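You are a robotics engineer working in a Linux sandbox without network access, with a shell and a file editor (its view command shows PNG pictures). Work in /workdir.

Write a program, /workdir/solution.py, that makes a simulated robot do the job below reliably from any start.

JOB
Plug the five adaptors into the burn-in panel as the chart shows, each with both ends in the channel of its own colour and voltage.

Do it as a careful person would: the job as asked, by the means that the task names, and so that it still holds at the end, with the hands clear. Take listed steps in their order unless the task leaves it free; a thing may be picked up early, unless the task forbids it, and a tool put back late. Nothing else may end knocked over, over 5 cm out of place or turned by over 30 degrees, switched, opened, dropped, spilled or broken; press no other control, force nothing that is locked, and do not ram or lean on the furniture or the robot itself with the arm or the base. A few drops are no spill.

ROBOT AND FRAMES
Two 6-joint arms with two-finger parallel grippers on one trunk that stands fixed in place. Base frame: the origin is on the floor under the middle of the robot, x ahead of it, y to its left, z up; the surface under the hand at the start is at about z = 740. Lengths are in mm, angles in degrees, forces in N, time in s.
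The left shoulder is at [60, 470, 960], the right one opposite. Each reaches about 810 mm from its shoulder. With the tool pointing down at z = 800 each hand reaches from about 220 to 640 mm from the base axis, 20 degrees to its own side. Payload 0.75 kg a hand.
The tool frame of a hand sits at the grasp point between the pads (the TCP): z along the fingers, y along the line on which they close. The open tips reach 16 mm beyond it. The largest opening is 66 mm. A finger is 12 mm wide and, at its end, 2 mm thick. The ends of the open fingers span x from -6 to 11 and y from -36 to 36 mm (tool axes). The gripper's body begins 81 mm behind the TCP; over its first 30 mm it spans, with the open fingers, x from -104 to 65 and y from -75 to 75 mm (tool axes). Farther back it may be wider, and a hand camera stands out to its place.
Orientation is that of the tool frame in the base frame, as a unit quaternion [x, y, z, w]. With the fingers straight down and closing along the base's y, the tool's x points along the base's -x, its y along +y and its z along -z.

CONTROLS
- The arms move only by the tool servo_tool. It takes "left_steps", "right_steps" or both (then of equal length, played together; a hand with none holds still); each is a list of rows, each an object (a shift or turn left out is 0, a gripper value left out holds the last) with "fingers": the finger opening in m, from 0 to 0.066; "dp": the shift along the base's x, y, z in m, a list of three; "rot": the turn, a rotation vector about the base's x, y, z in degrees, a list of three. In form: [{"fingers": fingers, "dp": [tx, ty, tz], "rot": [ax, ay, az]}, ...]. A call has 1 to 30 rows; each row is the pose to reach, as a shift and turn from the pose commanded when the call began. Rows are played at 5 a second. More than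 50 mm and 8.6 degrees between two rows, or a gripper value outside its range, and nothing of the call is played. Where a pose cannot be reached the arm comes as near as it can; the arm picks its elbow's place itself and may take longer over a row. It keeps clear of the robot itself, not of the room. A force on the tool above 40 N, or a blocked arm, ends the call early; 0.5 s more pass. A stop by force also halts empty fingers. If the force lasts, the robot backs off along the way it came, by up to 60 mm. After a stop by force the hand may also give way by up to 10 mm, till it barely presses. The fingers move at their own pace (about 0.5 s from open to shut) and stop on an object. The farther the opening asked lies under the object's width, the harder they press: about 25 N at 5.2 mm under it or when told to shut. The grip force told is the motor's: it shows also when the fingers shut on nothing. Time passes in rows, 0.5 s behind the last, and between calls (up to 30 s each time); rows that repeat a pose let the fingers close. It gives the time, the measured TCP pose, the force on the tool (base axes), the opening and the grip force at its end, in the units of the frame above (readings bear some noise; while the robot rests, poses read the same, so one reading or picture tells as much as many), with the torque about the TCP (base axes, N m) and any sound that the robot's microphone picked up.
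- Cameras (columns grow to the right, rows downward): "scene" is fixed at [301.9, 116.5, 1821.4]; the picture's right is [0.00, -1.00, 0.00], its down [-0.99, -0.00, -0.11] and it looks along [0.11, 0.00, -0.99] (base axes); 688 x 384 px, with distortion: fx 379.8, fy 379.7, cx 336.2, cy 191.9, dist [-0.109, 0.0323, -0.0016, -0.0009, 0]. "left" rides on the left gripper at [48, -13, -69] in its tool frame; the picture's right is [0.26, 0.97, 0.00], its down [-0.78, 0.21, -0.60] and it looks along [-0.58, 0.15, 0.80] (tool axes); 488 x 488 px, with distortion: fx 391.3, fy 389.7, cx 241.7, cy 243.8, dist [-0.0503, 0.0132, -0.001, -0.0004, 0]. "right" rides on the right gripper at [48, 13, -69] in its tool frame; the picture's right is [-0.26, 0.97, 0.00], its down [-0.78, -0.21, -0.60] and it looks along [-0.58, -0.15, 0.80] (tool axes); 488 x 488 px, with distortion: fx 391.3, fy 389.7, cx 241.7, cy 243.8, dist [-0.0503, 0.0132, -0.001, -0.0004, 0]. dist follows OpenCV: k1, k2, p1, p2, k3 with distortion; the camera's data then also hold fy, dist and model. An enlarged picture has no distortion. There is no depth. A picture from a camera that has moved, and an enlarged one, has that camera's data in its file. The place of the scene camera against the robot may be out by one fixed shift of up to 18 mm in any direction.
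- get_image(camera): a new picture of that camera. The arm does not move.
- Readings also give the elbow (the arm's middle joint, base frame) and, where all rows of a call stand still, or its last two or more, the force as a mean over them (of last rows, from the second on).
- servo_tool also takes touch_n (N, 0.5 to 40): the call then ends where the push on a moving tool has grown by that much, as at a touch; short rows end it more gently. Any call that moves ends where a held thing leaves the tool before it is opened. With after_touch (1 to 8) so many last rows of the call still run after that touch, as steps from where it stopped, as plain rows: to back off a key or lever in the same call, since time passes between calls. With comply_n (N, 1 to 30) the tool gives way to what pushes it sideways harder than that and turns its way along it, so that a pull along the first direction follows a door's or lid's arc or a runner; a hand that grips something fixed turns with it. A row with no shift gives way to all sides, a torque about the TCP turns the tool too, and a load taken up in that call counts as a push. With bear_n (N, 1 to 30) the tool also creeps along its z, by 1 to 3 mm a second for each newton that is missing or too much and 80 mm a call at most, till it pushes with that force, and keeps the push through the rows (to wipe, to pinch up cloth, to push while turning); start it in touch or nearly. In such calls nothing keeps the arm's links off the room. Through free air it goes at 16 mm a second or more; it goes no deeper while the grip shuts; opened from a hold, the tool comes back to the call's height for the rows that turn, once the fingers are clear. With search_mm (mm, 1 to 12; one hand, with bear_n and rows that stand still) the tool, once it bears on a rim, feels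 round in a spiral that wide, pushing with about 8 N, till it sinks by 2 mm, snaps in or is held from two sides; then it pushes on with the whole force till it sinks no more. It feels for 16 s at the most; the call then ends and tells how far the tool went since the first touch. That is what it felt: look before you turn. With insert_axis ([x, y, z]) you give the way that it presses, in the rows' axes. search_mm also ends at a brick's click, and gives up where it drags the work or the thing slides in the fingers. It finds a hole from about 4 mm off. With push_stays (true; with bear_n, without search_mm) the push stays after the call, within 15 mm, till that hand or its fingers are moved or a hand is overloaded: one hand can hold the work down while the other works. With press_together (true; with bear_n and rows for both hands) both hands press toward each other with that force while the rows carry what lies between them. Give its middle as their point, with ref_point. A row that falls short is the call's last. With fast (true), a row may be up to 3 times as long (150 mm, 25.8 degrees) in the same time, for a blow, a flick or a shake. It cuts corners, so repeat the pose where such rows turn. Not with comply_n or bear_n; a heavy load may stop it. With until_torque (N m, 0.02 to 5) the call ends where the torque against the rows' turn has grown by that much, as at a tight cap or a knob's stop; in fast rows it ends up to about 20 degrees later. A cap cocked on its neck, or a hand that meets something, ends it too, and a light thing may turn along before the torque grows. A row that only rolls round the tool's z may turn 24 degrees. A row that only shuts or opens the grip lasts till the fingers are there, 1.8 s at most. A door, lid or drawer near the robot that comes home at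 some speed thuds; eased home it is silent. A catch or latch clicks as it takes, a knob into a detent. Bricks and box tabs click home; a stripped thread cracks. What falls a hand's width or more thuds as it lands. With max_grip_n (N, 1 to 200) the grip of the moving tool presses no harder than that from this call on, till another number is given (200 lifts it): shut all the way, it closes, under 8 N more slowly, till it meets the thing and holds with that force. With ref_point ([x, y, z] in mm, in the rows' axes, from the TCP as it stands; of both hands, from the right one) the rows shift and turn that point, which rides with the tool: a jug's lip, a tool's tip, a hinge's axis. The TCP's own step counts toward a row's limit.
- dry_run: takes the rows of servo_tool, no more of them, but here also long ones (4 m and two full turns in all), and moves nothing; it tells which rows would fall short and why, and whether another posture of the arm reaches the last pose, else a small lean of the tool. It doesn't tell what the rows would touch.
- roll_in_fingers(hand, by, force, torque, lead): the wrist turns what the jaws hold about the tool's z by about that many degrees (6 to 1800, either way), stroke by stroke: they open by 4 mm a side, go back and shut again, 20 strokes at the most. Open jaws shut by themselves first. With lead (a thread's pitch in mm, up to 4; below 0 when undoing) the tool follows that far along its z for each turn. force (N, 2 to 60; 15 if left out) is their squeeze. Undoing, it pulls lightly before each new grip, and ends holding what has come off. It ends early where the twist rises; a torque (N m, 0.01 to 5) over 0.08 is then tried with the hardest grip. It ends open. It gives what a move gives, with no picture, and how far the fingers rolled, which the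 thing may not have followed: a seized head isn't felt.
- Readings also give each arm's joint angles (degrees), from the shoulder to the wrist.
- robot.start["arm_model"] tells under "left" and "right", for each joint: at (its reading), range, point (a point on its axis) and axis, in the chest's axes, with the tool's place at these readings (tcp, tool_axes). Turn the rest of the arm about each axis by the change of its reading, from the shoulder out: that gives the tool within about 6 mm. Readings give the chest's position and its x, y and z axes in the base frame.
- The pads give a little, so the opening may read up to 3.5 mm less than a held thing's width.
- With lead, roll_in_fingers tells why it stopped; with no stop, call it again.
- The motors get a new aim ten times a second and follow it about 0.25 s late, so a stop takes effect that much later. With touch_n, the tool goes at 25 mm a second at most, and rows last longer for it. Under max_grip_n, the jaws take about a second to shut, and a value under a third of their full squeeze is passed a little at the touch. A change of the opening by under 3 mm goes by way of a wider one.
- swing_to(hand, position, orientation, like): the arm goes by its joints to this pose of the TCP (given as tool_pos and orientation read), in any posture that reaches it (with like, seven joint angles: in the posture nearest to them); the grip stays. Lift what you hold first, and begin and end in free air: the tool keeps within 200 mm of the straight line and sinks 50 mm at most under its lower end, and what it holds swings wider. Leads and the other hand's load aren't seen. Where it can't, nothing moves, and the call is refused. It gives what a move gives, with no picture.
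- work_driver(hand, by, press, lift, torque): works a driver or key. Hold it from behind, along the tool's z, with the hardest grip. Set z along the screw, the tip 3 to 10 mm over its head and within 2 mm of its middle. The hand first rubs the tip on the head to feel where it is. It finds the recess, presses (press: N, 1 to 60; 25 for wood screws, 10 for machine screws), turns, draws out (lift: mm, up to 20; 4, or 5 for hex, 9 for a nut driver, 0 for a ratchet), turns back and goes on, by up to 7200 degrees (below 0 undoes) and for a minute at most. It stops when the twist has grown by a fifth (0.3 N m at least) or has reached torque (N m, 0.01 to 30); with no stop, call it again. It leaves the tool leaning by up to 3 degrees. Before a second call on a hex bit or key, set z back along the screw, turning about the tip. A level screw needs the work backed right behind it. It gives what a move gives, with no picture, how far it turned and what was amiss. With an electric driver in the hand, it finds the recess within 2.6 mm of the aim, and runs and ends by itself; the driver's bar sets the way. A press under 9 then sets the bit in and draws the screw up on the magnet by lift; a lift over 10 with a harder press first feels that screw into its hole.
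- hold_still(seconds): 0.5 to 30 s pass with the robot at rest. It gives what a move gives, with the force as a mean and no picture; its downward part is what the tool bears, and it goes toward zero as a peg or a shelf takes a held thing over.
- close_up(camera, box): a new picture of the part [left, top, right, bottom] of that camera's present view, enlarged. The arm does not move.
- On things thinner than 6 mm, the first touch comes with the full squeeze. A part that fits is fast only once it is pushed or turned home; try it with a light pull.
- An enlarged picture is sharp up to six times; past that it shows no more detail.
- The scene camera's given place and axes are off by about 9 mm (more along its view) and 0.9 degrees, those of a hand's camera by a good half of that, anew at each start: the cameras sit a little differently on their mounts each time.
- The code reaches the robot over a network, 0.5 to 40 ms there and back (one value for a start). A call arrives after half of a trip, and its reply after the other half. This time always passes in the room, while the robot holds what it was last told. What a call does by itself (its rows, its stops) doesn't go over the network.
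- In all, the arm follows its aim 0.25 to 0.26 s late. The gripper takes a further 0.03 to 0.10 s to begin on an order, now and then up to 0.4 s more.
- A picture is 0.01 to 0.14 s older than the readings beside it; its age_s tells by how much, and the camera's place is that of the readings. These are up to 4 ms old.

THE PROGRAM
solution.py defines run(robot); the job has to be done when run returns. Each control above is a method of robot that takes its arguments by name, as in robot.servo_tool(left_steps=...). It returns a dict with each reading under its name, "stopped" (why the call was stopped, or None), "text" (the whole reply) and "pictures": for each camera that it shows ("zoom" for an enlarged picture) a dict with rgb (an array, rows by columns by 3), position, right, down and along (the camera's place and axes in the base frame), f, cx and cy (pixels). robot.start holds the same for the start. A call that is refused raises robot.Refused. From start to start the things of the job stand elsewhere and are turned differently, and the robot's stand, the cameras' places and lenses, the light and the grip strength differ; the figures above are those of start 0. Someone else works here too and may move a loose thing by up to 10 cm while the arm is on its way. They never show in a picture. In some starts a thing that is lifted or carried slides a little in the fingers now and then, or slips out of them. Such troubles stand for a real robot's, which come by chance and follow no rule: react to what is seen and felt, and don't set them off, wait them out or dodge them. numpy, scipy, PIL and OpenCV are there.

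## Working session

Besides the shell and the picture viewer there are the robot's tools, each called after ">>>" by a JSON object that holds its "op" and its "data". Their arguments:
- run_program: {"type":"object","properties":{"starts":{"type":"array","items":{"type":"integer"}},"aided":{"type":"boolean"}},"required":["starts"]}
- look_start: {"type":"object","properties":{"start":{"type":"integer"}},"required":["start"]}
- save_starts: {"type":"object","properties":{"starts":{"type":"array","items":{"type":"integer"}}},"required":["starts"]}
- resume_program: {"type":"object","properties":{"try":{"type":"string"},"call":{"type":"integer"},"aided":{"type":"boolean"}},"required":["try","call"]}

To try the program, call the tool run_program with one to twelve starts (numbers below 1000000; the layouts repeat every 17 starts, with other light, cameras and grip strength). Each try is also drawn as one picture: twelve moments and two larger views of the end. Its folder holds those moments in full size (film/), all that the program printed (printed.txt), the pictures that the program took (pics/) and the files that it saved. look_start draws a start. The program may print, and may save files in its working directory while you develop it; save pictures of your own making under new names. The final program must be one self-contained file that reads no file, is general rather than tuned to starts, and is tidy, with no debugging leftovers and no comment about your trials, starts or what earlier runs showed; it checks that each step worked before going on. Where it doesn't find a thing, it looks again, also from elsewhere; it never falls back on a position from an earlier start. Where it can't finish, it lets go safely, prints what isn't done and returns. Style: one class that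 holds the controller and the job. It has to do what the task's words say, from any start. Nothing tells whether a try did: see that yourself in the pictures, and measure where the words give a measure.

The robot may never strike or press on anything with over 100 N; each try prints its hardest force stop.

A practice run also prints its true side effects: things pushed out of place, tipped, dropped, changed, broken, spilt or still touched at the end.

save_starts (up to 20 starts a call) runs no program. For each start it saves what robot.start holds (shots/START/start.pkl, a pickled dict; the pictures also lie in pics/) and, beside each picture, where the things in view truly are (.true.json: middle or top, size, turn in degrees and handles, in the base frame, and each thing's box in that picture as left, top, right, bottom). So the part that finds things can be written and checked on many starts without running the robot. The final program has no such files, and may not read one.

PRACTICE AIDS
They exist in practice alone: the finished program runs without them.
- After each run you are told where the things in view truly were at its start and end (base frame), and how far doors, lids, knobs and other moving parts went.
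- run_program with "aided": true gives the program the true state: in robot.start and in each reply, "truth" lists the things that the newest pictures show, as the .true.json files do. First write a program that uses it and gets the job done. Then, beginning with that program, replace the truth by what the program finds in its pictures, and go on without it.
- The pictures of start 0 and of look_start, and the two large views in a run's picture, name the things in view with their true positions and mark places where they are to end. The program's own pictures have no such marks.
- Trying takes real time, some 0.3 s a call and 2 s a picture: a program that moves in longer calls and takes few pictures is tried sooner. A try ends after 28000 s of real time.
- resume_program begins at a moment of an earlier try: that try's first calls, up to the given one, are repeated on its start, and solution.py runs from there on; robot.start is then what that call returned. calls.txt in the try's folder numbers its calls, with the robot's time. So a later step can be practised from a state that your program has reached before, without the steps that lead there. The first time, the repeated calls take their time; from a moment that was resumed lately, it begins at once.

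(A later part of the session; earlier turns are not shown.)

```bash
cd /workdir/dev; sed -n 1,345p job.py
```

```text
# ---------------------------------------------------------------- the robot and the job

class Job:
    """A plug is named by (colour, kind).  A step that goes wrong raises RuntimeError, and is tried anew."""

    def __init__(self, robot):
        self.robot, self.reading = robot, dict(robot.start)
        self.arms = {hand: self.arm_model(hand) for hand in HANDS}
        self.places = {}                    # where the loose plugs lie
        self.hints = {}                     # the y near which a plug went missing
        self.plugged = set()
        self.tries = dict.fromkeys(self.loose(), 0)
        self.setbacks = 0                   # since the last plug went home
        self.snapped = False                # whether the plug in hand was heard to snap home
        self.cleared = set()                # channels whose lane has been made free
        self.table = np.full((len(MAP_X), len(MAP_Y), 3), -1, np.float32)      # its tints, as last seen

    # ------------------------------------------------------------ where the hands are

    def arm_model(self, hand):
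        told, chest = self.reading["arm_model"][hand], np.array(self.reading["chest position"], float)
        axes = np.array(told["axis"], float)[JOINTS]
        tool = frame(told["tcp"] + chest, Rotation.from_matrix(np.array(told["tool_axes"]).T).as_matrix())
        return SimpleNamespace(
            at=np.radians(told["at"])[JOINTS], limits=np.array(told["range"], float)[JOINTS], tool=tool,
            points=np.array(told["point"])[JOINTS] + chest, axes=axes / norm(axes, axis=1)[:, None],
            side=1 if hand == "left" else -1, slack=np.zeros(6), offset=np.zeros(3), skew=np.eye(3),
            anchored_at=None, mount=None, grey=None, plug=None, held=None)

    def forward(self, hand, joints):
        """The tool's pose in the base frame at these joint angles, and its Jacobian."""
        arm, pose, axes, points = self.arms[hand], np.eye(4), [], []
        for axis, point, angle in zip(arm.axes, arm.points, joints - arm.at):
            axes.append(pose[:3, :3] @ axis)
            points.append(carry(pose, point))
            rotation = turn(np.degrees(angle) * axis)
            pose = pose @ frame(point - rotation @ point, rotation)
        pose = pose @ arm.tool
        return pose, np.vstack([np.cross(axes, pose[:3, 3] - points).T, np.transpose(axes)])

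    def inverse(self, hand, tool, joints):
        """The joint angles near the given ones that reach the tool's pose, and how far they miss it."""
        for _ in range(30):
            pose, jacobian = self.forward(hand, joints)
            change, miss = joint_step(jacobian, pose, tool)
            if miss < 0.02:
                break
            joints = joints + change * min(1, 0.4 / abs(change).max())
        return joints, miss

    def tool(self, hand):
        return frame(self.reading[hand + "_tool_pos"], Rotation.from_quat(self.reading[hand + "_orientation"]).as_matrix())

    def joints(self, hand):
        return self.inverse(hand, self.tool(hand), np.radians(self.reading[hand + "_joint angles"])[JOINTS])[0]

    def opening(self, hand):
        return self.reading[hand + "_gripper_width"]

    def pose(self, hand):
        """The hand's frame: what the motors read, put right by what the camera last saw."""
        arm = self.arms[hand]
        return frame(arm.offset) @ self.tool(hand) @ frame(TIPS, arm.skew)

    def tool_for(self, hand, pose):
        arm = self.arms[hand]
        return frame(-arm.offset) @ pose @ inv(frame(TIPS, arm.skew))

    def anchor(self, hand, camera):
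        arm = self.arms[hand]
        true, read = camera @ inv(arm.mount), self.tool(hand) @ frame(TIPS)
        arm.offset, arm.skew = true[:3, 3] - read[:3, 3], read[:3, :3].T @ true[:3, :3]
        arm.anchored_at = self.tool(hand)

    # ------------------------------------------------------------ moving

    def servo(self, hand, rows):
        reply = self.robot.servo_tool(**{hand + "_steps": rows})
        self.reading.update(reply)
        self.snapped |= "snap" in str(reply.get("heard"))
        arm = self.arms[hand]
        if arm.plug and self.opening(hand) < SHAPES[arm.plug[1]].half_width:
            self.plugged.discard(arm.plug)
            self.hints[arm.plug], arm.plug = self.pose(hand)[1, 3], None
            arm.slack = 0 * arm.slack
            raise RuntimeError("the plug slipped out of the fingers")
        if self.reading["stopped"]:
            arm.slack = 0 * arm.slack
            raise RuntimeError(self.reading["stopped"])

    def grip(self, hand, opening):
        self.servo(hand, [{"fingers": opening / 1000}] * 2)

    def move(self, hand, *poses, fingers=None, push=None):
        """Moves through the poses.  Each joint is aimed past the last by its friction, and by what it
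        yields under a push (N) toward the panel; slack is how far its aim lies from where it is."""
        arm, joints = self.arms[hand], self.joints(hand)
        path = [self.tool(hand), *(self.tool_for(hand, pose) for pose in poses)]
        goal = self.inverse(hand, path[-1], joints)[0]
        jacobian = self.forward(hand, goal)[1]
        last_leg, band = joint_step(jacobian, *path[-2:])[0], STICK_BAND + LOAD_BAND * abs(jacobian[2])
        aim = goal + np.where(abs(last_leg) > band / 15, np.sign(last_leg) * band, np.clip(arm.slack, -band, band) / 2)
        aim += jacobian[0] * (push or 0) / STIFFNESS
        path[0], path[-1] = self.forward(hand, joints + arm.slack)[0], self.forward(hand, aim)[0]
        rows = rows_along(path, 8 if push is not None else 22 if arm.plug else 36)
        if fingers is not None:
            rows[len(rows) // 2]["fingers"] = fingers / 1000
        self.servo(hand, rows)
        arrived = self.joints(hand)
        arm.slack = aim - arrived
        if push is None:
            moved, play = last_leg + arrived - goal, band + np.radians(0.2)
            slid = ramp(np.degrees(abs(moved)), 0.05, 0.25) * (0.3 + 0.4 * ramp(np.degrees(abs(arrived - joints).max()), 2, 10))
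            arm.slack = np.clip(arm.slack + slid * (np.sign(moved) * band - arm.slack), -play, play)

    def settle(self, hand, pose, tolerance, tries=4):
        for _ in range(tries):
            if (abs(self.pose(hand)[:3, 3] - pose[:3, 3]) < tolerance).all():
                break
            self.move(hand, pose)

    def travel(self, hand, pose, fingers=None):
        """Goes to the pose over the top of all plugs and leads.  Wide turns are made away from the panel."""
        def above(pose):
            x, y, z = pose[:3, 3]
            return frame((min(x, -60), y, max(z, CRUISE)), pose[:3, :3])

        here = self.pose(hand)
        wide = norm(turn_of(pose @ inv(here))) > 30 and max(abs(heading(here)), abs(heading(pose))) > 70
        if wide:
            self.move(hand, above(here), frame((-160, (here + pose)[1, 3] / 2, CRUISE + 20), attitude(0, 10)))
            here = self.pose(hand)
        far = wide or norm((here - pose)[:2, 3]) > 30
        self.move(hand, *(above(end) for end in (here, pose) if far and end[2, 3] < CRUISE), pose, fingers=fingers)

    def rest(self, hand):
        pose = frame((-200, 270 if hand == "left" else -420, 190), attitude(0, 0))
        if norm((self.pose(hand) - pose)[:3, 3]) > 40:
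            self.travel(hand, pose, OPEN)

    def give_way_to(self, hand):
        self.rest(HANDS[hand == "left"])

    # ------------------------------------------------------------ what the arms can reach

    def strain(self, hand, pose):
        """How awkward the pose is; infinite where it is out of reach or the gripper would meet the bench."""
        arm = self.arms[hand]
        x, y, z = carry(pose, GRIPPER_BODY).T
        if abs(heading(pose)) > 160 or z.min() < 10 or np.max([-x, z - PANEL_HEIGHT, abs(y) - PANEL_HALF_WIDTH - 6], 0).min() < 3:
            return np.inf
        tool = self.tool_for(hand, pose)
        ahead, aside = (tool[:3, 3] - arm.points[0])[:2]
        bearing = -arm.side * np.degrees(np.arctan2(aside, ahead))
        joints, miss = self.inverse(hand, tool, np.radians([bearing, 35, 85, 0, 45, bearing]))
        joints = np.degrees(joints)
        spare = np.minimum(joints - arm.limits[:, 0], arm.limits[:, 1] - joints)
        if miss > 1 or (spare < [3, 3, 14, 10, 5, 10]).any():
            return np.inf
        return 3 * ramp(spare[1], 12, 3) + 3 * ramp(abs(joints[4]), 25, 5) + 2 * ramp(abs(joints[3]), 45, 110) + ramp(z.min(), 30, 10)

    def best_hold(self, hand, plug, *places):
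        """The easiest way for the hand to hold the plug in all these places, or None.  It changes after setbacks."""
        best = (np.inf, None)
        for cost, hold in holds_on(plug[1], places[0], (25, 25, 15, 34)[self.setbacks % 4]):
            for place in places:
                if cost < best[0]:
                    cost += self.strain(hand, place @ hold)
            best = (cost, hold) if cost < best[0] else best
        return best[1]

    def hands_for(self, y):
        """Both hands, the nearer to this y first."""
        return sorted(HANDS, key=lambda hand: abs(self.arms[hand].points[0, 1] + self.arms[hand].offset[1] - y))

    def middle(self):
        """The y that lies straight ahead of the robot, where both hands reach."""
        return np.mean([self.arms[hand].offset[1] for hand in HANDS])

    # ------------------------------------------------------------ looking

    def picture(self, hand):
        return make_view(self.robot.get_image(camera=hand)["pictures"][hand])

    def calibrate(self, hand):
        """Finds the panel, and how the camera sits on the hand."""
        arm, view = self.arms[hand], make_view(self.robot.start["pictures"][hand])
        for place in ((380, 260, 1020), (340, 150, 980), (400, 340, 1050), None):
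            rated = inv(self.tool(hand) @ frame(TIPS)) @ view.read
            view.hidden = cover(view, [(inv(rated), solid) for solid in finger_solids(OPEN, 70)], 20)
            panel = find_panel(view) if self.opening(hand) > OPEN - 2 else None
            if panel:
                def mounted(x):
                    return frame(x[:3]) @ rated @ frame(rotation=turn(x[3:]))

                arm.grey = panel_grey(view, panel.camera)
                fingers = fit_solids(view, lambda x: inv(mounted(x)), [(solid, likeness(view.tints, "black"), 4) for solid in finger_solids(OPEN)],
                                     [4, 4, 4, 0.3, 0.3, 0.3], (45, 35, 25, 18, 12, 8, 5, 3, 2))
                if fingers.share > 0.6:
                    arm.mount = mounted(fingers.x)
                    return self.anchor(hand, panel.camera)
            if place is None:
                raise RuntimeError("the panel was not found")
            self.move(hand, frame(np.multiply(place, (1, arm.side, 1)), attitude(0, 0)), fingers=OPEN)
            view = self.picture(hand)

    def look(self, hand):
        """Takes a picture, and puts the hand's pose right by the panel's print where enough of it shows.
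        The farther the hand has gone since, the more its readings may be out."""
        arm, view = self.arms[hand], self.picture(hand)
        view.fingers = cover(view, [(inv(arm.mount), solid) for solid in finger_solids(self.opening(hand), 70)], 4)
        view.camera = self.pose(hand) @ arm.mount
        plugs = [(socket_pose(*plug), plug[1]) for plug in self.plugged]
        plugs += [(self.pose(hand) @ arm.held, arm.plug[1])] if arm.plug else []
        view.hidden = view.fingers | cover(view, [(inv(view.camera) @ pose, SOLIDS[kind]) for pose, kind in plugs], 5)
        gone = inv(arm.anchored_at) @ self.tool(hand)
        doubt = min(6, 1 + norm(gone[:3, 3]) / 45 + norm(turn_of(gone)) / 7)
        view.panel = match_panel(view, view.camera, doubt, 0.38 * doubt)
        if view.panel.share < 0.9 and doubt < 5:
            view.panel = max(view.panel, match_panel(view, view.camera, 6, 2.5), key=lambda fit: fit.score)
        view.anchored = view.panel.count >= min(25, 8 * doubt) and view.panel.share > 0.68
        if view.anchored:
            view.camera = view.panel.camera
            self.anchor(hand, view.camera)
            grey = panel_grey(view, view.camera)
            arm.grey = arm.grey if grey is None else grey
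        balance(view, arm.grey)
        view.off_table = view.hidden | cover(view, [(inv(view.camera), PANEL_SOLID)], 1)
        uv, shown = table_pixels(view, MAP_X, MAP_Y, 2)
        shown &= sample(view.off_table, uv) == 0
        self.table[shown] = sample(view.tints, uv)[shown]
        return view

    def loose(self):
        return [(colour, kind) for colour in COLOURS for kind in SHAPES if (colour, kind) not in self.plugged]

    def survey(self, y, x=-195, z=170, tilt=5):
        """Looks down on the table from over this place, and notes where the loose plugs lie."""
        hand = self.hands_for(y)[0]
        self.give_way_to(hand)
        self.travel(hand, frame((x, y, z), attitude(0, tilt)), OPEN)
        view = self.look(hand)
        for plug in self.loose():
            found = find_lying(view, plug, self.places.get(plug))
            if found:
                self.places[plug] = found.pose

    def search(self, plug):
        """Makes sure that the plug's place is known, looking from ever more sides."""
        for x, ys in ((-195, SURVEY), (-140, (320, 160, 10, -110, -240, -380)), (-265, (270, 110, -50, -190, -340))):
            for y in sorted(ys, key=lambda y: abs(y - self.hints.get(plug, 0))):
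                if plug in self.places:
                    return
                self.survey(y, x)
        if plug not in self.places:
            raise RuntimeError("the plug was not found")

    def fit_at_socket(self, view, plug, poses, sigma, reaches):
        """A black plug cannot be told from the dark ring of its socket, so that ring is left out."""
        ring = [(inv(view.camera) @ socket_pose(*plug), box([0], (-9, 9), (-9, 9)))] * (plug == ("black", "load"))
        return fit_near(view, plug, poses, sigma, reaches, view.fingers | cover(view, ring, 2))

    def measure_hold(self, hand):
        """Sees how the plug sits between the fingers, where it may have slid."""
        arm, view = self.arms[hand], self.look(hand)
        colour, kind = arm.plug
        askew = kind == "mains" and self.opening(hand) > width_in(kind, arm.held) - 0.4
        sigma = [3, 2, 3, 6, 4, 4] if askew else [3, 0.4, 3, 0.5, 4, 0.5]
        fits = [self.fit_at_socket(view, arm.plug, [self.pose(hand) @ arm.held], sigma, reaches)
                for reaches in ((1.5, 1, 0.5, 0), (7, 5, 3, 2, 1, 0.5, 0))]
        fit = fits[fits[1].count > fits[0].count + 2]
        if fit.share > (0.35 if colour == "white" else 0.55):
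            arm.held = inv(self.pose(hand)) @ fit.pose
        return fit

    def measure_gap(self, hand, plug):
        """How far the plug stands out from home, or None where it does not show in its socket."""
        view = self.look(hand)
        home, out = (self.fit_at_socket(view, plug, [frame((-gap, 0, 0)) @ socket_pose(*plug) for gap in gaps],
                                        [3, 0.4, 0.4, 1, 1.5, 1], (2, 1, 0.5, 0)) for gaps in ([0], [3, 6]))
        fit = out if out.count > home.count + 2 else home
        return (-fit.pose[0, 3] if view.anchored and fit.share > 0.4 else None), fit

    # ------------------------------------------------------------ handling a plug

    def close_on(self, hand, plug, place, hold):
        """Shuts the fingers, and takes the plug to lie square between them."""
        arm, width = self.arms[hand], width_in(plug[1], hold)
        self.grip(hand, 0)
        if not width - 3.6 < self.opening(hand) < width + 5:
            shut_to = self.opening(hand)
            self.grip(hand, min(OPEN, max(width, shut_to) + 2 * FINGER_PLAY))
            raise RuntimeError(f"the fingers shut to {shut_to} mm, not on the plug")
        miss = inv(place @ hold) @ self.pose(hand)
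        arm.plug, arm.held = plug, inv(hold @ twist(np.r_[miss[:3, 3], turn_of(miss)] * [1, 0, 1, 0, 1, 0]))
        self.hints[plug], self.snapped = place[1, 3], False

    def pick_up(self, hand, plug, hold):
        kind, width = plug[1], width_in(plug[1], hold)
        self.give_way_to(hand)
        expected = self.places.pop(plug)
        self.hints[plug] = expected[1, 3]
        for aside in (0, 20, -20):
            self.travel(hand, expected @ hold @ frame((12, aside, -68)), OPEN)
            if found := find_lying(self.look(hand), plug, expected):
                break
        else:
            raise RuntimeError("the plug is not where it was")
        place = self.places[plug] = found.pose
        if norm((place - expected)[:2, 3]) > 25 or on_its_side(place) != on_its_side(expected) or self.strain(hand, place @ hold) == np.inf:
            raise RuntimeError("the plug has moved")
        self.move(hand, place @ hold @ frame((0, 0, -26)), fingers=width + 2 * FINGER_PLAY)
        view = self.look(hand)
        found = fit_lying(view, plug, self.places.pop(plug))
        if found.share < 0.4 and filled(view, plug, found.pose) < 0.7 or norm(turn_of(inv(place) @ found.pose)) > 40:
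            raise RuntimeError("the plug has moved")
        self.settle(hand, off_the_table(found.pose @ hold, width + 2 * FINGER_PLAY), (2, 2, 1.3))
        self.close_on(hand, plug, found.pose, hold)
        if self.opening(hand) > width + (1.5 if kind == "load" else -0.15) and self.setbacks % 3 < 2:
            raise RuntimeError("the plug does not lie square between the fingers")

    def let_go(self, hand):
        """Opens the fingers, and draws back to where the camera sees the plug."""
        arm = self.arms[hand]
        width, arm.plug = width_in(arm.plug[1], arm.held), None
        self.grip(hand, width + 2 * FINGER_PLAY)
        self.move(hand, self.pose(hand) @ frame((0, 0, -30)), self.pose(hand) @ frame((12, 0, -68)), fingers=OPEN)

    def lay_down(self, hand, place):
        arm = self.arms[hand]
        plug = arm.plug
        self.travel(hand, frame((0, 0, 22)) @ place @ inv(arm.held))
        if abs(arm.held[1, 1]) > 0.7:
            self.measure_hold(hand)
        goal = off_the_table(place @ inv(arm.held), width_in(plug[1], arm.held) + 2 * FINGER_PLAY)
        self.move(hand, frame((0, 0, 6)) @ goal)
        self.settle(hand, goal, (5, 5, 1.5), 2)
        self.hints[plug] = place[1, 3]
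        self.let_go(hand)
        if found := find_lying(self.look(hand), plug, place):
            self.places[plug] = found.pose

    def depth(self, hand):
```

```bash
cd /workdir/dev; sed -n 345,690p job.py; cat debug.py; cat x_loops.py ed.py tr.sh
```

```text
    def depth(self, hand):
        """How deep the held plug's pins are in its socket, and how far to the left and above it."""
        arm = self.arms[hand]
        return (self.pose(hand) @ arm.held - socket_pose(*arm.plug))[:3, 3] + [SHAPES[arm.plug[1]].pins, 0, 0]

    def at_depth(self, hand, depth, aside=(0, 0)):
        """The hand's pose that gives the held plug this depth."""
        arm = self.arms[hand]
        return socket_pose(*arm.plug) @ frame((depth - SHAPES[arm.plug[1]].pins, *aside)) @ inv(arm.held)

    def find_way_in(self, hand, aside):
        """Sets the pins on the socket and presses lightly; tells whether they went in."""
        self.settle(hand, self.at_depth(hand, -5, aside), (2, 1.2, 1.2))
        self.move(hand, self.at_depth(hand, -2, aside))
        aim = np.array(aside, float)
        for force in (0, 1.5, 3, 5, 8):
            self.move(hand, self.at_depth(hand, max(self.depth(hand)[0], -2) + 2.5, aim), push=force)
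            if self.depth(hand)[0] > 4.5:
                return True
            aim += 0.6 * (aside - self.depth(hand)[1:])
        return False

    def press(self, hand, forces, limit, till_snap):
        """Pushes ever harder, till the force read reaches the limit or the plug goes no deeper."""
        pins, entry = SHAPES[self.arms[hand].plug[1]].pins, self.depth(hand)
        for force in forces:
            before = self.depth(hand)[0]
            self.move(hand, self.at_depth(hand, before + (np.clip(pins + 1 - before, 1, 4) if till_snap else 1), entry[1:]), push=force)
            depth = self.depth(hand)
            skated, stalled = norm((depth - entry)[1:]) > 3.5, force > 20 and depth[0] < before + 0.4
            if till_snap and self.snapped or skated or stalled or norm(self.reading[hand + "_contact_force"]) > limit:
                break
        self.move(hand, self.pose(hand), push=1)

    def press_home(self, hand):
        self.press(hand, (10, 13, 16, 19, 21, 23, 25), 31, True)

    def seat(self, hand):
        """Takes a new grip, which frees the plug of any twist from the fingers, and pushes it to its stop."""
        self.grip(hand, self.opening(hand) + 6)
        self.grip(hand, 0)
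        self.press(hand, (8, 11, 14), 26, False)

    def draw_out(self, hand):
        """Takes the held plug straight back from the panel."""
        for _ in range(3):
            depth = self.depth(hand)
            if depth[0] > -3:
                self.move(hand, self.at_depth(hand, -6, depth[1:]), push=-8 * (depth[0] > 4))

    def insert(self, hand):
        arm = self.arms[hand]
        for asides in (((0, 0), (0, 0), (0, 1.8), (0, -1.8)),
                       ((0, 0), (1.6, 0), (-1.6, 0), (0, 3.4), (0, -3.4)),
                       ((0, 0), (1.5, 2), (-1.5, -2), (-1.5, 2), (1.5, -2))):
            self.travel(hand, self.at_depth(hand, -22, (0, 28)))
            self.measure_hold(hand)
            self.move(hand, self.at_depth(hand, -12), self.at_depth(hand, -7))
            self.measure_hold(hand)
            for aside in asides:
                self.snapped = False
                if self.find_way_in(hand, aside) and not self.snapped:
                    self.press_home(hand)
                if self.snapped:
                    self.plugged.add(arm.plug)
                    return self.seat(hand)
                if abs(self.depth(hand)[0]) < 6:
                    arm.offset[0] += 0.7 * (0.6 - self.depth(hand)[0])      # the pins stand on the panel's face
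                self.draw_out(hand)
        raise RuntimeError("the plug did not go in")

    def confirm(self, hand, plug):
        """Sees that the plug is fully home.  Where the pictures leave a doubt, it is gripped and pushed again."""
        socket = socket_pose(*plug)
        hold, gaps = self.best_hold(hand, plug, socket), []
        for aside in (0, 15, -15):
            self.settle(hand, socket @ hold @ frame((12, aside, -68)), 10, 1)
            gap, _ = self.measure_gap(hand, plug)
            if gap is not None and gap < 0:
                return
            gaps += [] if gap is None else [gap]
        self.plugged.discard(plug)
        self.hints[plug] = socket[1, 3]
        gap = min(gaps, default=0)
        place = frame((-gap, 0, 0)) @ socket
        self.move(hand, place @ hold @ frame((0, 0, -26)), fingers=width_in(plug[1], hold) + 2 * FINGER_PLAY)
        self.look(hand)
        self.settle(hand, place @ hold, 1.2)
        self.close_on(hand, plug, place, hold)
        if gap > 2:
            self.press_home(hand)
            if not self.snapped:
                raise RuntimeError("the plug does not go home")
        self.plugged.add(plug)
        self.seat(hand)
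        self.let_go(hand)

    # ------------------------------------------------------------ making room

    def free_spot(self, plug, area, usable, lanes=(), yaws=(0, -15, 15, -30, 30), roll=0):
        """A bare place in the area for which usable(place) holds, away from other plugs and hanging leads; or None."""
        colour, kind = plug
        shape = SHAPES[kind]
        across = np.linspace(-1, 1, 17)
        body = box(np.linspace(-shape.length - 8, shape.pins + 4, 16), across * (shape.half_width + 4), [0])
        fingers = box(np.linspace(-10, 10, 6) - shape.grip_back, across * (shape.half_width + FINGER_PLAY + 8), [0])
        footprint = np.vstack([body, fingers]) + [shape.length / 2, 0, 0]
        steps = box(np.arange(*area.ahead, 6), np.arange(*area.left, 4), yaws)
        spots = carry(frame((area.x, area.y, area.yaw), turn((0, 0, area.yaw))), steps)
        middles, ways = spots[:, 0] + 1j * spots[:, 1], np.exp(1j * np.radians(spots[:, 2]))
        points = middles[:, None] + ways[:, None] * (footprint[:, 0] + 1j * footprint[:, 1])
        marking = likeness(self.table, "white") * (abs(MAP_Y) > PANEL_HALF_WIDTH + 30)
        cost = 600 * (1 - on_map(np.maximum(likeness(self.table, "table"), marking), points).mean(1))
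        cost += abs(steps) @ [0.25, 1, 0.8] + 10 * np.maximum(spots[:, 0] + 72, 0)
        for other, place in self.places.items():
            if other != plug:
                size = SHAPES[other[1]]
                seen = (complex(*middle_of(other[1], place)[:2]) - middles) / ways
                behind, beside = -seen.real, abs(seen.imag) - size.half_width
                cost += 200 * ramp(beside, shape.half_width + 28, shape.half_width + 12) * ramp(abs(behind), 80, 60)
                cost += 60 * ramp(beside, 20, 5) * (behind > -200)
        for hanging in {colour for colour, _ in self.plugged} - {colour} | set(lanes):
            cost += 150 * ramp(abs(spots[:, 1] - lane(hanging)) - 30 - shape.half_width, 26, 8)
        refused = []
        for x, y, yaw in spots[np.argsort(cost)]:
            if len(refused) > 60:
                break
            if not any(abs(x - a) + abs(y - b) + abs(yaw - c) / 2 < 14 for a, b, c in refused):
                if usable(spot := lying(kind, x, y, yaw, 0, roll)):
                    return spot
                refused.append((x, y, yaw))
        return None

    def shift(self, plug, area, taker=None, lanes=()):
        """Lays a plug down in the area; with a taker, where that hand can take it on to its socket.
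        An adaptor on its side is laid down rolled so far that it tips flat."""
        self.search(plug)
        place = self.places[plug]
        rolls = sorted((42, 138), reverse=self.tries[plug] % 2 == 0) if on_its_side(place) else [0]
        hands = [hand for hand in self.hands_for(place[1, 3]) if self.best_hold(hand, plug, place) is not None]
        for yaws, wanted_by in (((0, -15, 15, -30, 30), taker), ((0, -30, 30, -60, 60), None), ((-85, 85), None)):
            for hand, roll in product(hands, rolls):
                def usable(spot):
                    return (not wanted_by or self.best_hold(wanted_by, plug, rolled(spot, -roll), socket_pose(*plug)) is not None) \
                        and self.best_hold(hand, plug, place, spot) is not None

                if (spot := self.free_spot(plug, area, usable, lanes, yaws, roll)) is not None:
                    self.pick_up(hand, plug, self.best_hold(hand, plug, place, spot))
                    return self.lay_down(hand, spot)
        self.places.pop(plug)
        raise RuntimeError("no hand can move the plug from where it lies")

    def in_lane(self, y, margin=14):
        """The colours of the loose plugs that lie in a lane along this y."""
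        return {colour for (colour, kind), place in self.places.items()
                if abs(middle_of(kind, place)[1] - y) < 30 + SHAPES[kind].half_width + margin}

    def free_side(self, colour):
        """To which side (1 left, -1 right, 0 neither) what lies in the channel's lane can be moved."""
        in_the_way = self.in_lane(lane(colour)) - {colour}
        for side in (-1, 1):
            y = lane(colour) + side * CHANNEL_PITCH
            if len(in_the_way) == 1 and not self.in_lane(y, 0) - in_the_way and all(lane(done) != y for done, _ in self.plugged):
                return side
        return 0

    def clear_lane(self, colour):
        """Moves another adaptor from under the place where this one's lead will hang."""
        side = self.free_side(colour)
        for other in self.in_lane(lane(colour)) - {colour} if side else ():
            self.survey(lane(colour) + side * 60)
            for kind in sorted(SHAPES, key=lambda kind: -side * SHAPES[kind].socket):
                y = lane(colour) + side * 100 + SHAPES[kind].socket
                if (other, kind) in self.places and side * (y - self.places[other, kind][1, 3]) > 10:
                    self.shift((other, kind), Area(y), lanes=[colour])

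    # ------------------------------------------------------------ parting leads that are linked like a chain

    def lead(self, colour):
        """The lead's course on the table, or None where it has not been seen from end to end."""
        for kind in SHAPES:
            self.search((colour, kind))
        lead = trace_lead(self.table, colour, *(carry(self.places[colour, kind], (-shape.length - 12, 0, 0)) for kind, shape in SHAPES.items()))
        return lead if abs(abs(np.diff(lead)).sum() - LEAD_LENGTH) < 35 else None

    def view_lead(self, colour):
        for kind in SHAPES:
            self.search((colour, kind))
        y = np.mean([carry(self.places[colour, kind], (-170, 0, 0))[1] for kind in SHAPES])
        for x, aside, tilt in ((-255, 0, -16), (-280, 0, -28), (-250, 70, -16), (-250, -70, -16)):
            self.survey(y + aside, x, 205, tilt)
            if self.lead(colour) is not None:
                break

    def ends_to_swap(self, pair):
        """The two plugs which part the leads when they are carried round each other; None for leads that are not linked."""
        leads = [self.lead(colour) for colour in pair]
        if any(lead is None for lead in leads):
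            return None
        labels = dict(zip(product(pair, SHAPES), end_labels(*crossings_of(self.table, pair, leads))))
        ends = sorted(labels, key=lambda plug: middle_of(plug[1], self.places[plug])[1])
        row = [labels[plug] for plug in ends]
        link, _, first, second = min((round(link_after(row, i, j), 3), abs(i - j), i, j) for i, j in permutations(range(4), 2))
        return (ends[first], ends[second]) if ends[0][0] == ends[1][0] and link < abs(row[0] - row[1]) - 0.01 else None

    def carry_round(self, first, second):
        """Lays the first plug beyond the second and the second beyond the first, then puts both back."""
        def area(plug, yaw, ahead, left):
            x, y, _ = middle_of(plug[1], self.places[plug])
            return Area(y, x, yaw, ahead, sorted(left))

        def beyond(plug, other):
            self.search(other)
            self.shift(plug, area(other, homes[second].yaw, (-72, 30), (30 * side, 160 * side)))

        homes = {plug: area(plug, angles_of(self.places[plug])[0], (-24, 13), (-12, 13)) for plug in (first, second)}
        side = np.sign(homes[second].y - homes[first].y)
        for step, plug, where in ((beyond, first, second), (beyond, second, first), *((self.shift, *home) for home in homes.items())):
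            if not any(self.attempt(" ".join(plug), step, plug, where) for _ in range(3)):
                raise RuntimeError("the plug cannot be carried round the other")

    def part_leads(self, pair):
        for _ in range(2):
            if ends := self.ends_to_swap(pair):
                self.carry_round(*ends)
                for colour in pair:
                    self.view_lead(colour)
            else:
                break

    # ------------------------------------------------------------ the job

    def plug_in(self, plug):
        socket = socket_pose(*plug)
        hand = self.hands_for(socket[1, 3])[0]
        self.search(plug)
        hold = self.best_hold(hand, plug, self.places[plug], socket)
        if hold is None:
            near = self.hands_for(self.places[plug][1, 3])[0] == hand and abs(self.places[plug][1, 3] - self.middle()) > 80
            y = self.places[plug][1, 3] if near else self.middle()
            self.survey(y)
            return self.shift(plug, Area(y), hand)
        self.pick_up(hand, plug, hold)
        self.insert(hand)
        self.let_go(hand)
        self.confirm(hand, plug)
        self.setbacks = 0

    def next_plug(self, plugs):
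        """An adaptor that is begun is finished first.  Lanes that have to be cleared go while there is room;
        the lane in which the hands pass plugs to each other goes last.  The leading end goes first."""
        def rank(plug):
            colour, kind = plug
            begun = colour in self.cleared
            blocked = bool(self.in_lane(lane(colour)) - {colour})
            passing = abs(lane(colour) - self.middle()) < CHANNEL_PITCH / 2
            ys = [place[1, 3] for (other, _), place in self.places.items() if other == colour]
            way = np.sign(lane(colour) - np.mean(ys)) if ys else 1
            return not begun, passing, 1 - blocked if self.free_side(colour) or not blocked else 2, lane(colour), -way * SHAPES[kind].socket

        return min(plugs, key=rank)

    def put_away(self, hand):
        """Frees the hand of its plug: where that is home it stays, else it is laid on the table."""
        arm = self.arms[hand]
        if self.snapped or arm.plug in self.plugged:
            self.plugged.add(arm.plug)
            return self.let_go(hand)
        if self.pose(hand)[0, 3] > -50 and self.pose(hand)[2, 3] > 35:
            self.draw_out(hand)
        roll = 0 if abs(arm.held[1, 1]) > 0.7 else 90
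        spot = self.free_spot(arm.plug, Area(self.pose(hand)[1, 3]), lambda spot: self.strain(hand, spot @ inv(arm.held)) < np.inf,
                              yaws=(0, -30, 30, -85, 85, 180), roll=roll)
        if spot is None:
            spot = lying(arm.plug[1], *middle_of(arm.plug[1], self.pose(hand) @ arm.held)[:2], angles_of(self.pose(hand) @ arm.held)[0], 0, roll)
        self.lay_down(hand, spot)

    def recover(self):
        """Frees the hands and lifts them clear."""
        for hand, arm in self.arms.items():
            for _ in range(3):
                try:
                    if arm.plug:
                        self.put_away(hand)
                    if self.pose(hand)[2, 3] < 60:
                        self.move(hand, self.pose(hand) @ frame((0, 0, -68)))
                    break
                except (RuntimeError, self.robot.Refused) as trouble:
                    print(f"{hand} hand: {trouble}")

    def attempt(self, what, step, *arguments):
        try:
            step(*arguments)
            return True
        except (RuntimeError, self.robot.Refused) as trouble:
            print(f"{what}: {trouble}")
            self.setbacks += 1
            self.recover()
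            return False

    def advance(self, plug):
        if plug[0] not in self.cleared and self.setbacks < 5:
            self.clear_lane(plug[0])
        self.cleared.add(plug[0])
        self.plug_in(plug)

    def check(self, plug):
        hand = self.hands_for(socket_pose(*plug)[1, 3])[0]
        self.give_way_to(hand)
        self.travel(hand, socket_pose(*plug) @ self.best_hold(hand, plug, socket_pose(*plug)) @ frame((12, 0, -68)), OPEN)
        self.confirm(hand, plug)

    def run(self):
        try:
            for hand in HANDS:
                self.calibrate(hand)
        except (RuntimeError, self.robot.Refused) as trouble:
            return print(f"Nothing is done: {trouble}")
        for y in SURVEY:
            self.attempt("survey", self.survey, y)
        colours = sorted(COLOURS, key=lambda colour: self.places.get((colour, "mains"), np.eye(4))[1, 3])
        for count, colour in enumerate(colours):
            self.attempt(colour + " lead", self.view_lead, colour)
            for other in colours[max(count - 2, 0):count]:
                self.attempt(f"{colour} and {other} leads", self.part_leads, (colour, other))
        for _ in range(3):
            while plugs := [plug for plug in self.loose() if self.tries[plug] < TRIES]:
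                missing = [plug for plug in plugs if plug not in self.places]
                if missing:
                    self.tries[missing[0]] += 0 if self.attempt(" ".join(missing[0]), self.search, missing[0]) else 5
                    continue
                plug = self.next_plug(plugs)
                self.tries[plug] += 1
                self.attempt(" ".join(plug), self.advance, plug)
            if all([self.attempt(" ".join(plug), self.check, plug)
                    for plug in sorted(self.plugged, key=lambda plug: socket_pose(*plug)[1, 3])]):
                break
        for hand in HANDS:
            self.attempt(hand + " hand", self.rest, hand)
        print("Not plugged in: " + ", ".join(map(" ".join, self.loose())) if self.loose() else "All five adaptors are plugged in.")


def run(robot):
    Job(robot).run()


import pickle, time, os, traceback
np.set_printoptions(suppress=True, precision=1, linewidth=200)
class Debug(Job):
    def __init__(s, robot):
        super().__init__(robot); s.log=[]; s.rec=[]; s.stack=[]; s.out=open('trace.txt','w',buffering=1); s.npic=0
    def say(s,*a): print('%5.0f'%s.reading['time'],' '*len(s.stack),*a,file=s.out)
    def servo(s,hand,rows):
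        try: super().servo(hand,rows)
        finally:
            if s.reading.get('heard'): s.say('HEARD',s.reading.pop('heard'))
            s.rec.append((hand,rows,{},{k:v for k,v in s.reading.items() if k not in('pictures','arm_model','truth')},s.stack[-1] if s.stack else ''))
    def picture(s,hand):
        s.pic=s.robot.get_image(camera=hand)['pictures'][hand]; return make_view(s.pic)
    def look(s,hand,*a):
        before=s.pose(hand); arm=s.arms[hand]; guess=before@arm.mount; v=super().look(hand,*a); p=s.pose(hand)
        s.say('look',len(s.log),hand[0],v.panel.count,round(v.panel.share,2),'' if v.anchored else 'UNANCHORED',p[:3,3],'d',p[:3,3]-before[:3,3],turn_of(p@inv(before)))
        s.log.append(dict(tag=s.stack[-1] if s.stack else '',hand=hand,pic=dict(s.pic,rgb=cv2.imencode('.png',s.pic['rgb'])[1]),camera=v.camera,guess=guess,mount=arm.mount,opening=s.opening(hand),grey=arm.grey,plug=arm.plug,held=arm.held,plugged=set(s.plugged),anchored=v.anchored,places=dict(s.places),args=s.args,time=s.reading['time']))
        return v
    def move(s,hand,*poses,**k):
        super().move(hand,*poses,**k); p=s.pose(hand); e=p[:3,3]-poses[-1][:3,3]; r=turn_of(p@inv(poses[-1]))
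        if s.stack and s.stack[-1] in('find_way_in','press_home','draw_out','seat'): s.say('.',k.get('push'),s.depth(hand),s.reading[hand+'_contact_force'])
        elif norm(e)>6 or norm(r)>2.5: s.say('MISS',hand,poses[-1][:3,3],e,r,s.reading[hand+'_joint angles'])
def short(a):
    if isinstance(a,np.ndarray) and a.shape==(4,4): return '(%.0f %.0f %.0f y%.0f'%(*a[:3,3],angles_of(a)[0])+(' p%.0f r%.0f)'%tuple(angles_of(a)[1:]) if norm(angles_of(a)[1:])>3 else ')')
    if isinstance(a,SimpleNamespace): return 'fit x %s n %d share %.2f shown %.2f'%(a.x,a.count,a.share,a.shown)+(' '+short(a.pose) if hasattr(a,'pose') else '')+(' score %.2f %s'%(a.score,[round(float(p),2) for p in a.parts]) if hasattr(a,'parts') else '')
    if isinstance(a,tuple): return ' '.join(map(short,a))
    if isinstance(a,float): return '%.1f'%a
    return '' if callable(a) else str(a)
def wrap(name,enter):
    def f(s,*a,**k):
        if enter: s.say(name,short(a) if name!='pick_up' else short(a[:2])+' %.0f'%np.degrees(np.arctan2(a[2][0,2],norm(a[2][1:3,2]))))
        s.stack.append(name); s.args=[x for x in a if not callable(x)]
        try: r=getattr(Job,name)(s,*a,**k)
        except RuntimeError as e:
            if not hasattr(e,'told'): e.told=1; s.say('TROUBLE',e)
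            raise
        finally: s.stack.pop()
        if r is not None: s.say(name,'->',short(r))
        if name=='close_on': s.say('grip',s.opening(a[0]),inv(s.arms[a[0]].held)[:3,3])
        if name=='survey' and len(s.stack)<1: s.say('places',*[c[:3]+k[0]+short(p) for (c,k),p in s.places.items()])
        return r
    setattr(Debug,name,f)
for n in 'carry_round view_lead survey pick_up lay_down insert confirm clear_lane plug_in recover check calibrate'.split(): wrap(n,True)
for n in 'ends_to_swap measure_hold measure_gap find_way_in press_home seat draw_out free_spot close_on'.split(): wrap(n,False)
def run(robot):
    global find_lying
    j=Debug(robot); inner=find_lying
    def find_lying(v,plug,*a):
        r=inner(v,plug,*a)
        if j.stack and j.stack[-1]!='survey': j.say('found',short(r))
        return r
    try: (EXPERIMENT if 'EXPERIMENT' in globals() else Debug.run)(j)
    finally:
        pickle.dump(j.log,open('log.pkl','wb'))
        pickle.dump((dict((k,v) for k,v in robot.start.items() if k!='pictures'),j.rec),open('rec.pkl','wb'))


def EXPERIMENT(j):
    for hand in HANDS: j.calibrate(hand)
    for y in SURVEY: j.survey(y)
    colours = sorted(COLOURS, key=lambda colour: j.places.get((colour, "mains"), np.eye(4))[1, 3])
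    for count, colour in enumerate(colours):
        j.attempt(colour + " lead", j.view_lead, colour)
        for other in colours[max(count - 2, 0):count]:
            j.attempt(f"{colour} and {other} leads", j.part_leads, (colour, other))
class F:
    def __init__(f,name): f.name=name; f.s=open(name).read()
    def rep(f,a,b):
        assert f.s.count(a)==1,(f.s.count(a),a)
        f.s=f.s.replace(a,b); f.save()
    def between(f,a,b,new):
        i=f.s.index(a); j=f.s.index(b,i); f.s=f.s[:i]+new+f.s[j:]; f.save()
    def save(f): open(f.name,'w').write(f.s)
core,job,debug=F('core.py'),F('job.py'),F('debug.py')
#!/bin/bash
# tr.sh RUN t0 t1
awk -v a=$2 -v b=$3 '$1>=a && $1<=b' /workdir/runs/$1/trace.txt | grep -v 'places' | sed 's/fit x \[[^]]*\]//; s/; the commanded pose.*//; s/(the readings are from after the stop)//' | cut -c1-${4:-150}
```

```bash
cd /workdir/dev; ls /workdir/runs | tail -22; ./tr.sh 016_start9 0 2000 220 | tail -70
```

```text
014_start16
014_start4
014_start7
014_start8
014_start9
015_start0
015_start1
015_start10
015_start11
015_start13
015_start15
015_start16
015_start4
015_start6
015_start7
015_start8
015_start9
016_start0
016_start15
016_start7
016_start8
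016_start9
   50    look 12 l 363 0.98  [-182.6   10.4   64.4] d [ 0.9  1.  -0.5] [ 0.  -0.4 -0.1]
   50    found  n 43 share 0.80 shown 1.00 (-142 -9 6 y-32) score 2.53 [0.78, 0.8, 1.0, 1.0, 0.02]
   50   free_spot -> (-205 -22 12 y-58)
   50   pick_up left red mains 42
   53    MISS left [-101.3   61.6   50.5] [-4.1 -8.1 43.7] [0.1 1.5 0.3] [39.3, 16.1, 0.0, 123.5, -80.6, 5.0, 92.9]
   53    look 13 l 294 1.0  [-111.6   47.5   93.1] d [-6.2 -6.1 -1.1] [-0.9  1.6 -2. ]
   53    found  n 67 share 0.94 shown 0.87 (-34 26 12 y-28) score 2.23 [0.72, 0.94, 0.87, 0.5, 0.5]
   54    MISS left [-68.6  44.4  27.4] [-1.4  0.7  6.7] [-0.5 -0.4 -0.6] [36.9, 29.9, 0.0, 117.8, -150.4, 11.7, 160.8]
   54    look 14 l 159 0.98  [-72.5  44.2  32.9] d [-2.5 -0.8 -1.2] [-0.1  0.6 -0.3]
   58    grip 31.3 [-21.    0.   -2.4]
   58   lay_down left (-205 -22 12 y-58)
   60    MISS left [-216.3   -4.1   31.6] [84.1 20.2 58.3] [ 0.1  0.8 17.1] [41.8, 16.9, 0.0, 124.3, -163.5, 3.5, 168.0]
   60     look 15 l 107 1.0  [-132.9   19.4   87. ] d [-0.6  3.3 -3. ] [ 0.6 -0.4  0.5]
   60    measure_hold ->  n 94 share 0.91 shown 0.77 (-117 6 89 y-40)
   61    MISS left [-216.3   -4.1   15.6] [82.  24.2 70.3] [ 1.2 -0.1 16.4] [41.7, 16.9, 0.0, 124.6, -168.5, 3.8, 171.9]
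   62    MISS left [-216.3   -4.1    9.6] [81.8 23.6 76.5] [ 1.2 -0.3 15.9] [41.7, 16.9, 0.0, 124.7, -172.4, 4.1, 175.4]
   63    MISS left [-216.3   -4.1    9.6] [81.1 23.8 76.1] [ 1.1 -0.4 16.1] [41.7, 16.9, 0.0, 124.9, -173.2, 4.3, 176.2]
   65    MISS left [-176.2   55.4  128.4] [ 5.2  0.8 12.7] [-1.2 -1.1  0.1] [41.0, 0.8, 0.0, 134.8, -165.8, -0.2, 168.5]
   65    look 16 l 443 0.98  [-166.7   60.2  141.4] d [4.2 4.  0.2] [-0.   0.7 -0.1]
   65    found None
   65   free_spot -> (-62 89 6 y-0)
   65   pick_up left white load 18
   66    MISS left [-181.1   16.1   64.8] [13.8 44.8 76.5] [-15.  -20.2  -9.3] [41.0, 0.7, 0.0, 135.1, -166.1, 0.0, 168.9]
   66    look 17 l 445 0.98  [-167.2   61.2  141.2] d [ 0.1  0.3 -0. ] [ 0.2 -0.1 -0.2]
   66    found None
   70    MISS left [-170.4   33.    64.8] [-1.3  8.8  3.5] [-6.9  1.5 -7.1] [40.7, 16.6, 0.0, 119.2, -166.3, -22.5, 174.6]
   70    look 18 l 429 0.98  [-171.8   44.    70.3] d [-0.2  2.2  2. ] [ 1.7 -1.   1.1]
   70    found  n 36 share 0.71 shown 1.00 (-143 -10 7 y-39) score 2.34 [0.68, 0.71, 1.0, 1.0, 0.09]
   72    MISS left [-159.7    3.7   28.8] [-6.2 34.5 30.7] [-4.7  1.5  0.5] [40.7, 19.4, 0.0, 117.0, -166.3, -22.5, 174.6]
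   72    look 19 l 168 1.0  [-165.8   38.1   59.9] d [ 0.1 -0.1  0.5] [0.1 0.  0.1]
   74    TROUBLE stopped in row 2 (left hand): the arm was blocked
   74   recover 
   74   survey -70 -195
   75    MISS left [-195.  -70.  170.] [ 16.6 127.5 -49.9] [ -9.4 -12.8 -38.3] [39.4, 8.3, 0.0, 119.2, -168.3, -31.5, 175.0]
   75    look 20 l 178 0.98  [-177.    58.2  119.5] d [ 1.4  0.7 -0.5] [ 0.3 -0.1  0.3]
   75   free_spot -> (-74 101 6 y-0)
   75   pick_up left white load 15
   77    MISS left [-176.9   16.2   66.5] [-1.1 42.7 52.5] [-6.1 -1.  -3.2] [39.4, 8.3, 0.0, 119.3, -168.3, -31.7, 175.1]
   77    look 21 l 178 0.98  [-177.7   59.   119.3] d [0.3 0.1 0.2] [-0.1 -0.1  0.1]
   77    found  n 33 share 0.75 shown 1.00 (-142 -9 6 y-35) score 2.42 [0.72, 0.75, 1.0, 1.0, 0.12]
   78    MISS left [-158.7    3.2   29. ] [-17.5  53.3  81.5] [-6.3 -0.7 -2.7] [39.4, 9.9, 0.0, 119.0, -167.4, -30.6, 175.0]
   78    look 22 l 175 0.98  [-176.5   56.4  110.5] d [-0.4 -0.1 -0. ] [-0.   0.1 -0.1]
   79    MISS left [-153.1   -0.7    3.9] [-19.2  52.5  88.1] [-5.8  0.1 -2.3] [39.6, 13.5, 0.0, 117.9, -167.1, -29.1, 174.7]
   80    MISS left [-153.1   -0.7    3.9] [-17.2  47.6  77.6] [-5.4  0.2 -2.7] [40.1, 15.7, 0.0, 116.9, -167.5, -28.2, 175.0]
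   80    MISS left [-153.1   -0.7    3.9] [-14.4  43.8  67.9] [-5.3  0.1 -2.7] [40.3, 17.6, 0.0, 116.2, -167.3, -26.9, 174.9]
   81    MISS left [-153.1   -0.7    3.9] [-12.9  40.2  60.4] [-5.1  0.6 -2.6] [40.5, 19.2, 0.0, 115.4, -166.9, -26.5, 174.9]
   84     TROUBLE the fingers shut to 0.0 mm, not on the plug
   84   recover 
   84   survey -70 -195
   84    MISS left [-195.  -70.  170.] [ 26.3 113.1 -85. ] [ -8.7  -9.7 -38.1] [40.1, 16.2, 0.0, 114.9, -167.4, -30.9, 175.1]
   84    look 23 l 176 0.99  [-168.9   43.    85.2] d [-0.2 -0.1  0.3] [ 0.2 -0.1  0.2]
   84   free_spot -> (-74 101 6 y-0)
   84   pick_up left white load 15
   87    MISS left [-176.7   16.    66.4] [ 9.1 25.4 20.5] [-5.   1.1 -2.8] [40.1, 16.2, 0.0, 114.5, -167.4, -31.0, 175.1]
   87    look 24 l 424 0.99  [-167.6   42.2   86.7] d [-0.1  0.8 -0.3] [-0.1  0.  -0.1]
   87    found  n 40 share 0.78 shown 1.00 (-142 -9 6 y-37) score 2.46 [0.72, 0.78, 1.0, 1.0, 0.0]
   88    MISS left [-158.9    3.4   29.1] [-4.4 35.8 53. ] [-5.2  0.9 -1.6] [40.1, 17.3, 0.0, 114.0, -167.4, -30.0, 175.1]
   88    look 25 l 417 0.99  [-163.4   39.2   82.2] d [-0.1 -0.   0.1] [-0.1 -0.1 -0. ]
   89    MISS left [-153.5   -1.2    4. ] [-8.3 33.8 60.5] [-4.9  1.2 -0.2] [40.8, 20.6, 0.0, 112.8, -167.2, -28.3, 175.0]
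   90    MISS left [-153.5   -1.2    4. ] [-6.1 30.  49.6] [-4.5  1.3 -0.5] [41.0, 22.8, 0.0, 111.6, -167.3, -27.8, 175.0]
   90    MISS left [-153.5   -1.2    4. ] [-4.6 26.4 41.4] [-4.3  1.3 -0.8] [41.4, 24.4, 0.0, 111.0, -167.5, -26.8, 175.0]
   91    MISS left [-153.5   -1.2    4. ] [-4.1 22.4 30.6] [-3.8  1.5 -1.4] [41.8, 26.4, 0.0, 110.0, -167.7, -26.3, 174.9]
   94     TROUBLE the fingers shut to 0.0 mm, not on the plug
   94   recover 
   95   TROUBLE the plug cannot be carried round the other
   95  recover 
   95  view_lead blue
   95   survey 264.8 -255 205 -16
   95    MISS left [-255.   264.8  205. ] [  89.3 -225.1 -103.4] [-15.5 -29.6 -37.5] [40.1, 15.2, 0.0, 112.3, -168.5, -35.0, 175.2]
   95    look 26 l 181 0.98  [-165.    39.7  101.5] d [ 0.7 -0.  -0.2] [0.3 0.  0.3]
```

```bash
cd /workdir/dev; grep -n "TROUBLE" /workdir/runs/014_start7/trace.txt | head -30; grep -n "TROUBLE" /workdir/runs/014_start8/trace.txt | head -20; grep -n "TROUBLE" /workdir/runs/014_start14/trace.txt | head
```

```text
121:  126    TROUBLE the plug has moved
281:  270     TROUBLE stopped in row 1 (left hand): the force on the tool passed its limit at 40 N (the readings are from after the stop); the commanded pose is now the measured one
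455:  419    TROUBLE the plug is not where it was
479:  443    TROUBLE the plug is not where it was
504:  468    TROUBLE the plug is not where it was
526:  493    TROUBLE the plug is not where it was
550:  518    TROUBLE the plug is not where it was
573:  542    TROUBLE the plug is not where it was
594:  567    TROUBLE the plug is not where it was
617:  593    TROUBLE the plug is not where it was
641:  618    TROUBLE the plug is not where it was
665:  643    TROUBLE the plug is not where it was
683:  661    TROUBLE the plug has moved
702:  680    TROUBLE the plug is not where it was
726:  705    TROUBLE the plug is not where it was
743:  723    TROUBLE the plug has moved
762:  743    TROUBLE stopped in row 2 (right hand): the arm was blocked; the commanded pose is now the measured one
769:  749    TROUBLE stopped in row 3 (right hand): the arm was blocked; the commanded pose is now the measured one
783:  762    TROUBLE the plug has moved
938:  880    TROUBLE the plug did not go in
70:   70    TROUBLE the plug has moved
154:  148   TROUBLE no hand can move the plug from where it lies
167:  153   TROUBLE no hand can move the plug from where it lies
179:  158   TROUBLE no hand can move the plug from where it lies
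191:  163   TROUBLE no hand can move the plug from where it lies
203:  168   TROUBLE no hand can move the plug from where it lies
368:  315    TROUBLE the plug does not lie square between the fingers
435:  368   TROUBLE no hand can move the plug from where it lies
444:  371   TROUBLE no hand can move the plug from where it lies
453:  373   TROUBLE no hand can move the plug from where it lies
462:  376   TROUBLE no hand can move the plug from where it lies
471:  379   TROUBLE no hand can move the plug from where it lies
480:  381   TROUBLE no hand can move the plug from where it lies
489:  384   TROUBLE no hand can move the plug from where it lies
498:  387   TROUBLE no hand can move the plug from where it lies
507:  389   TROUBLE no hand can move the plug from where it lies
516:  392   TROUBLE no hand can move the plug from where it lies
525:  394   TROUBLE no hand can move the plug from where it lies
534:  397   TROUBLE no hand can move the plug from where it lies
543:  400   TROUBLE no hand can move the plug from where it lies
197:  196     TROUBLE the fingers shut to 0.1 mm, not on the plug
```

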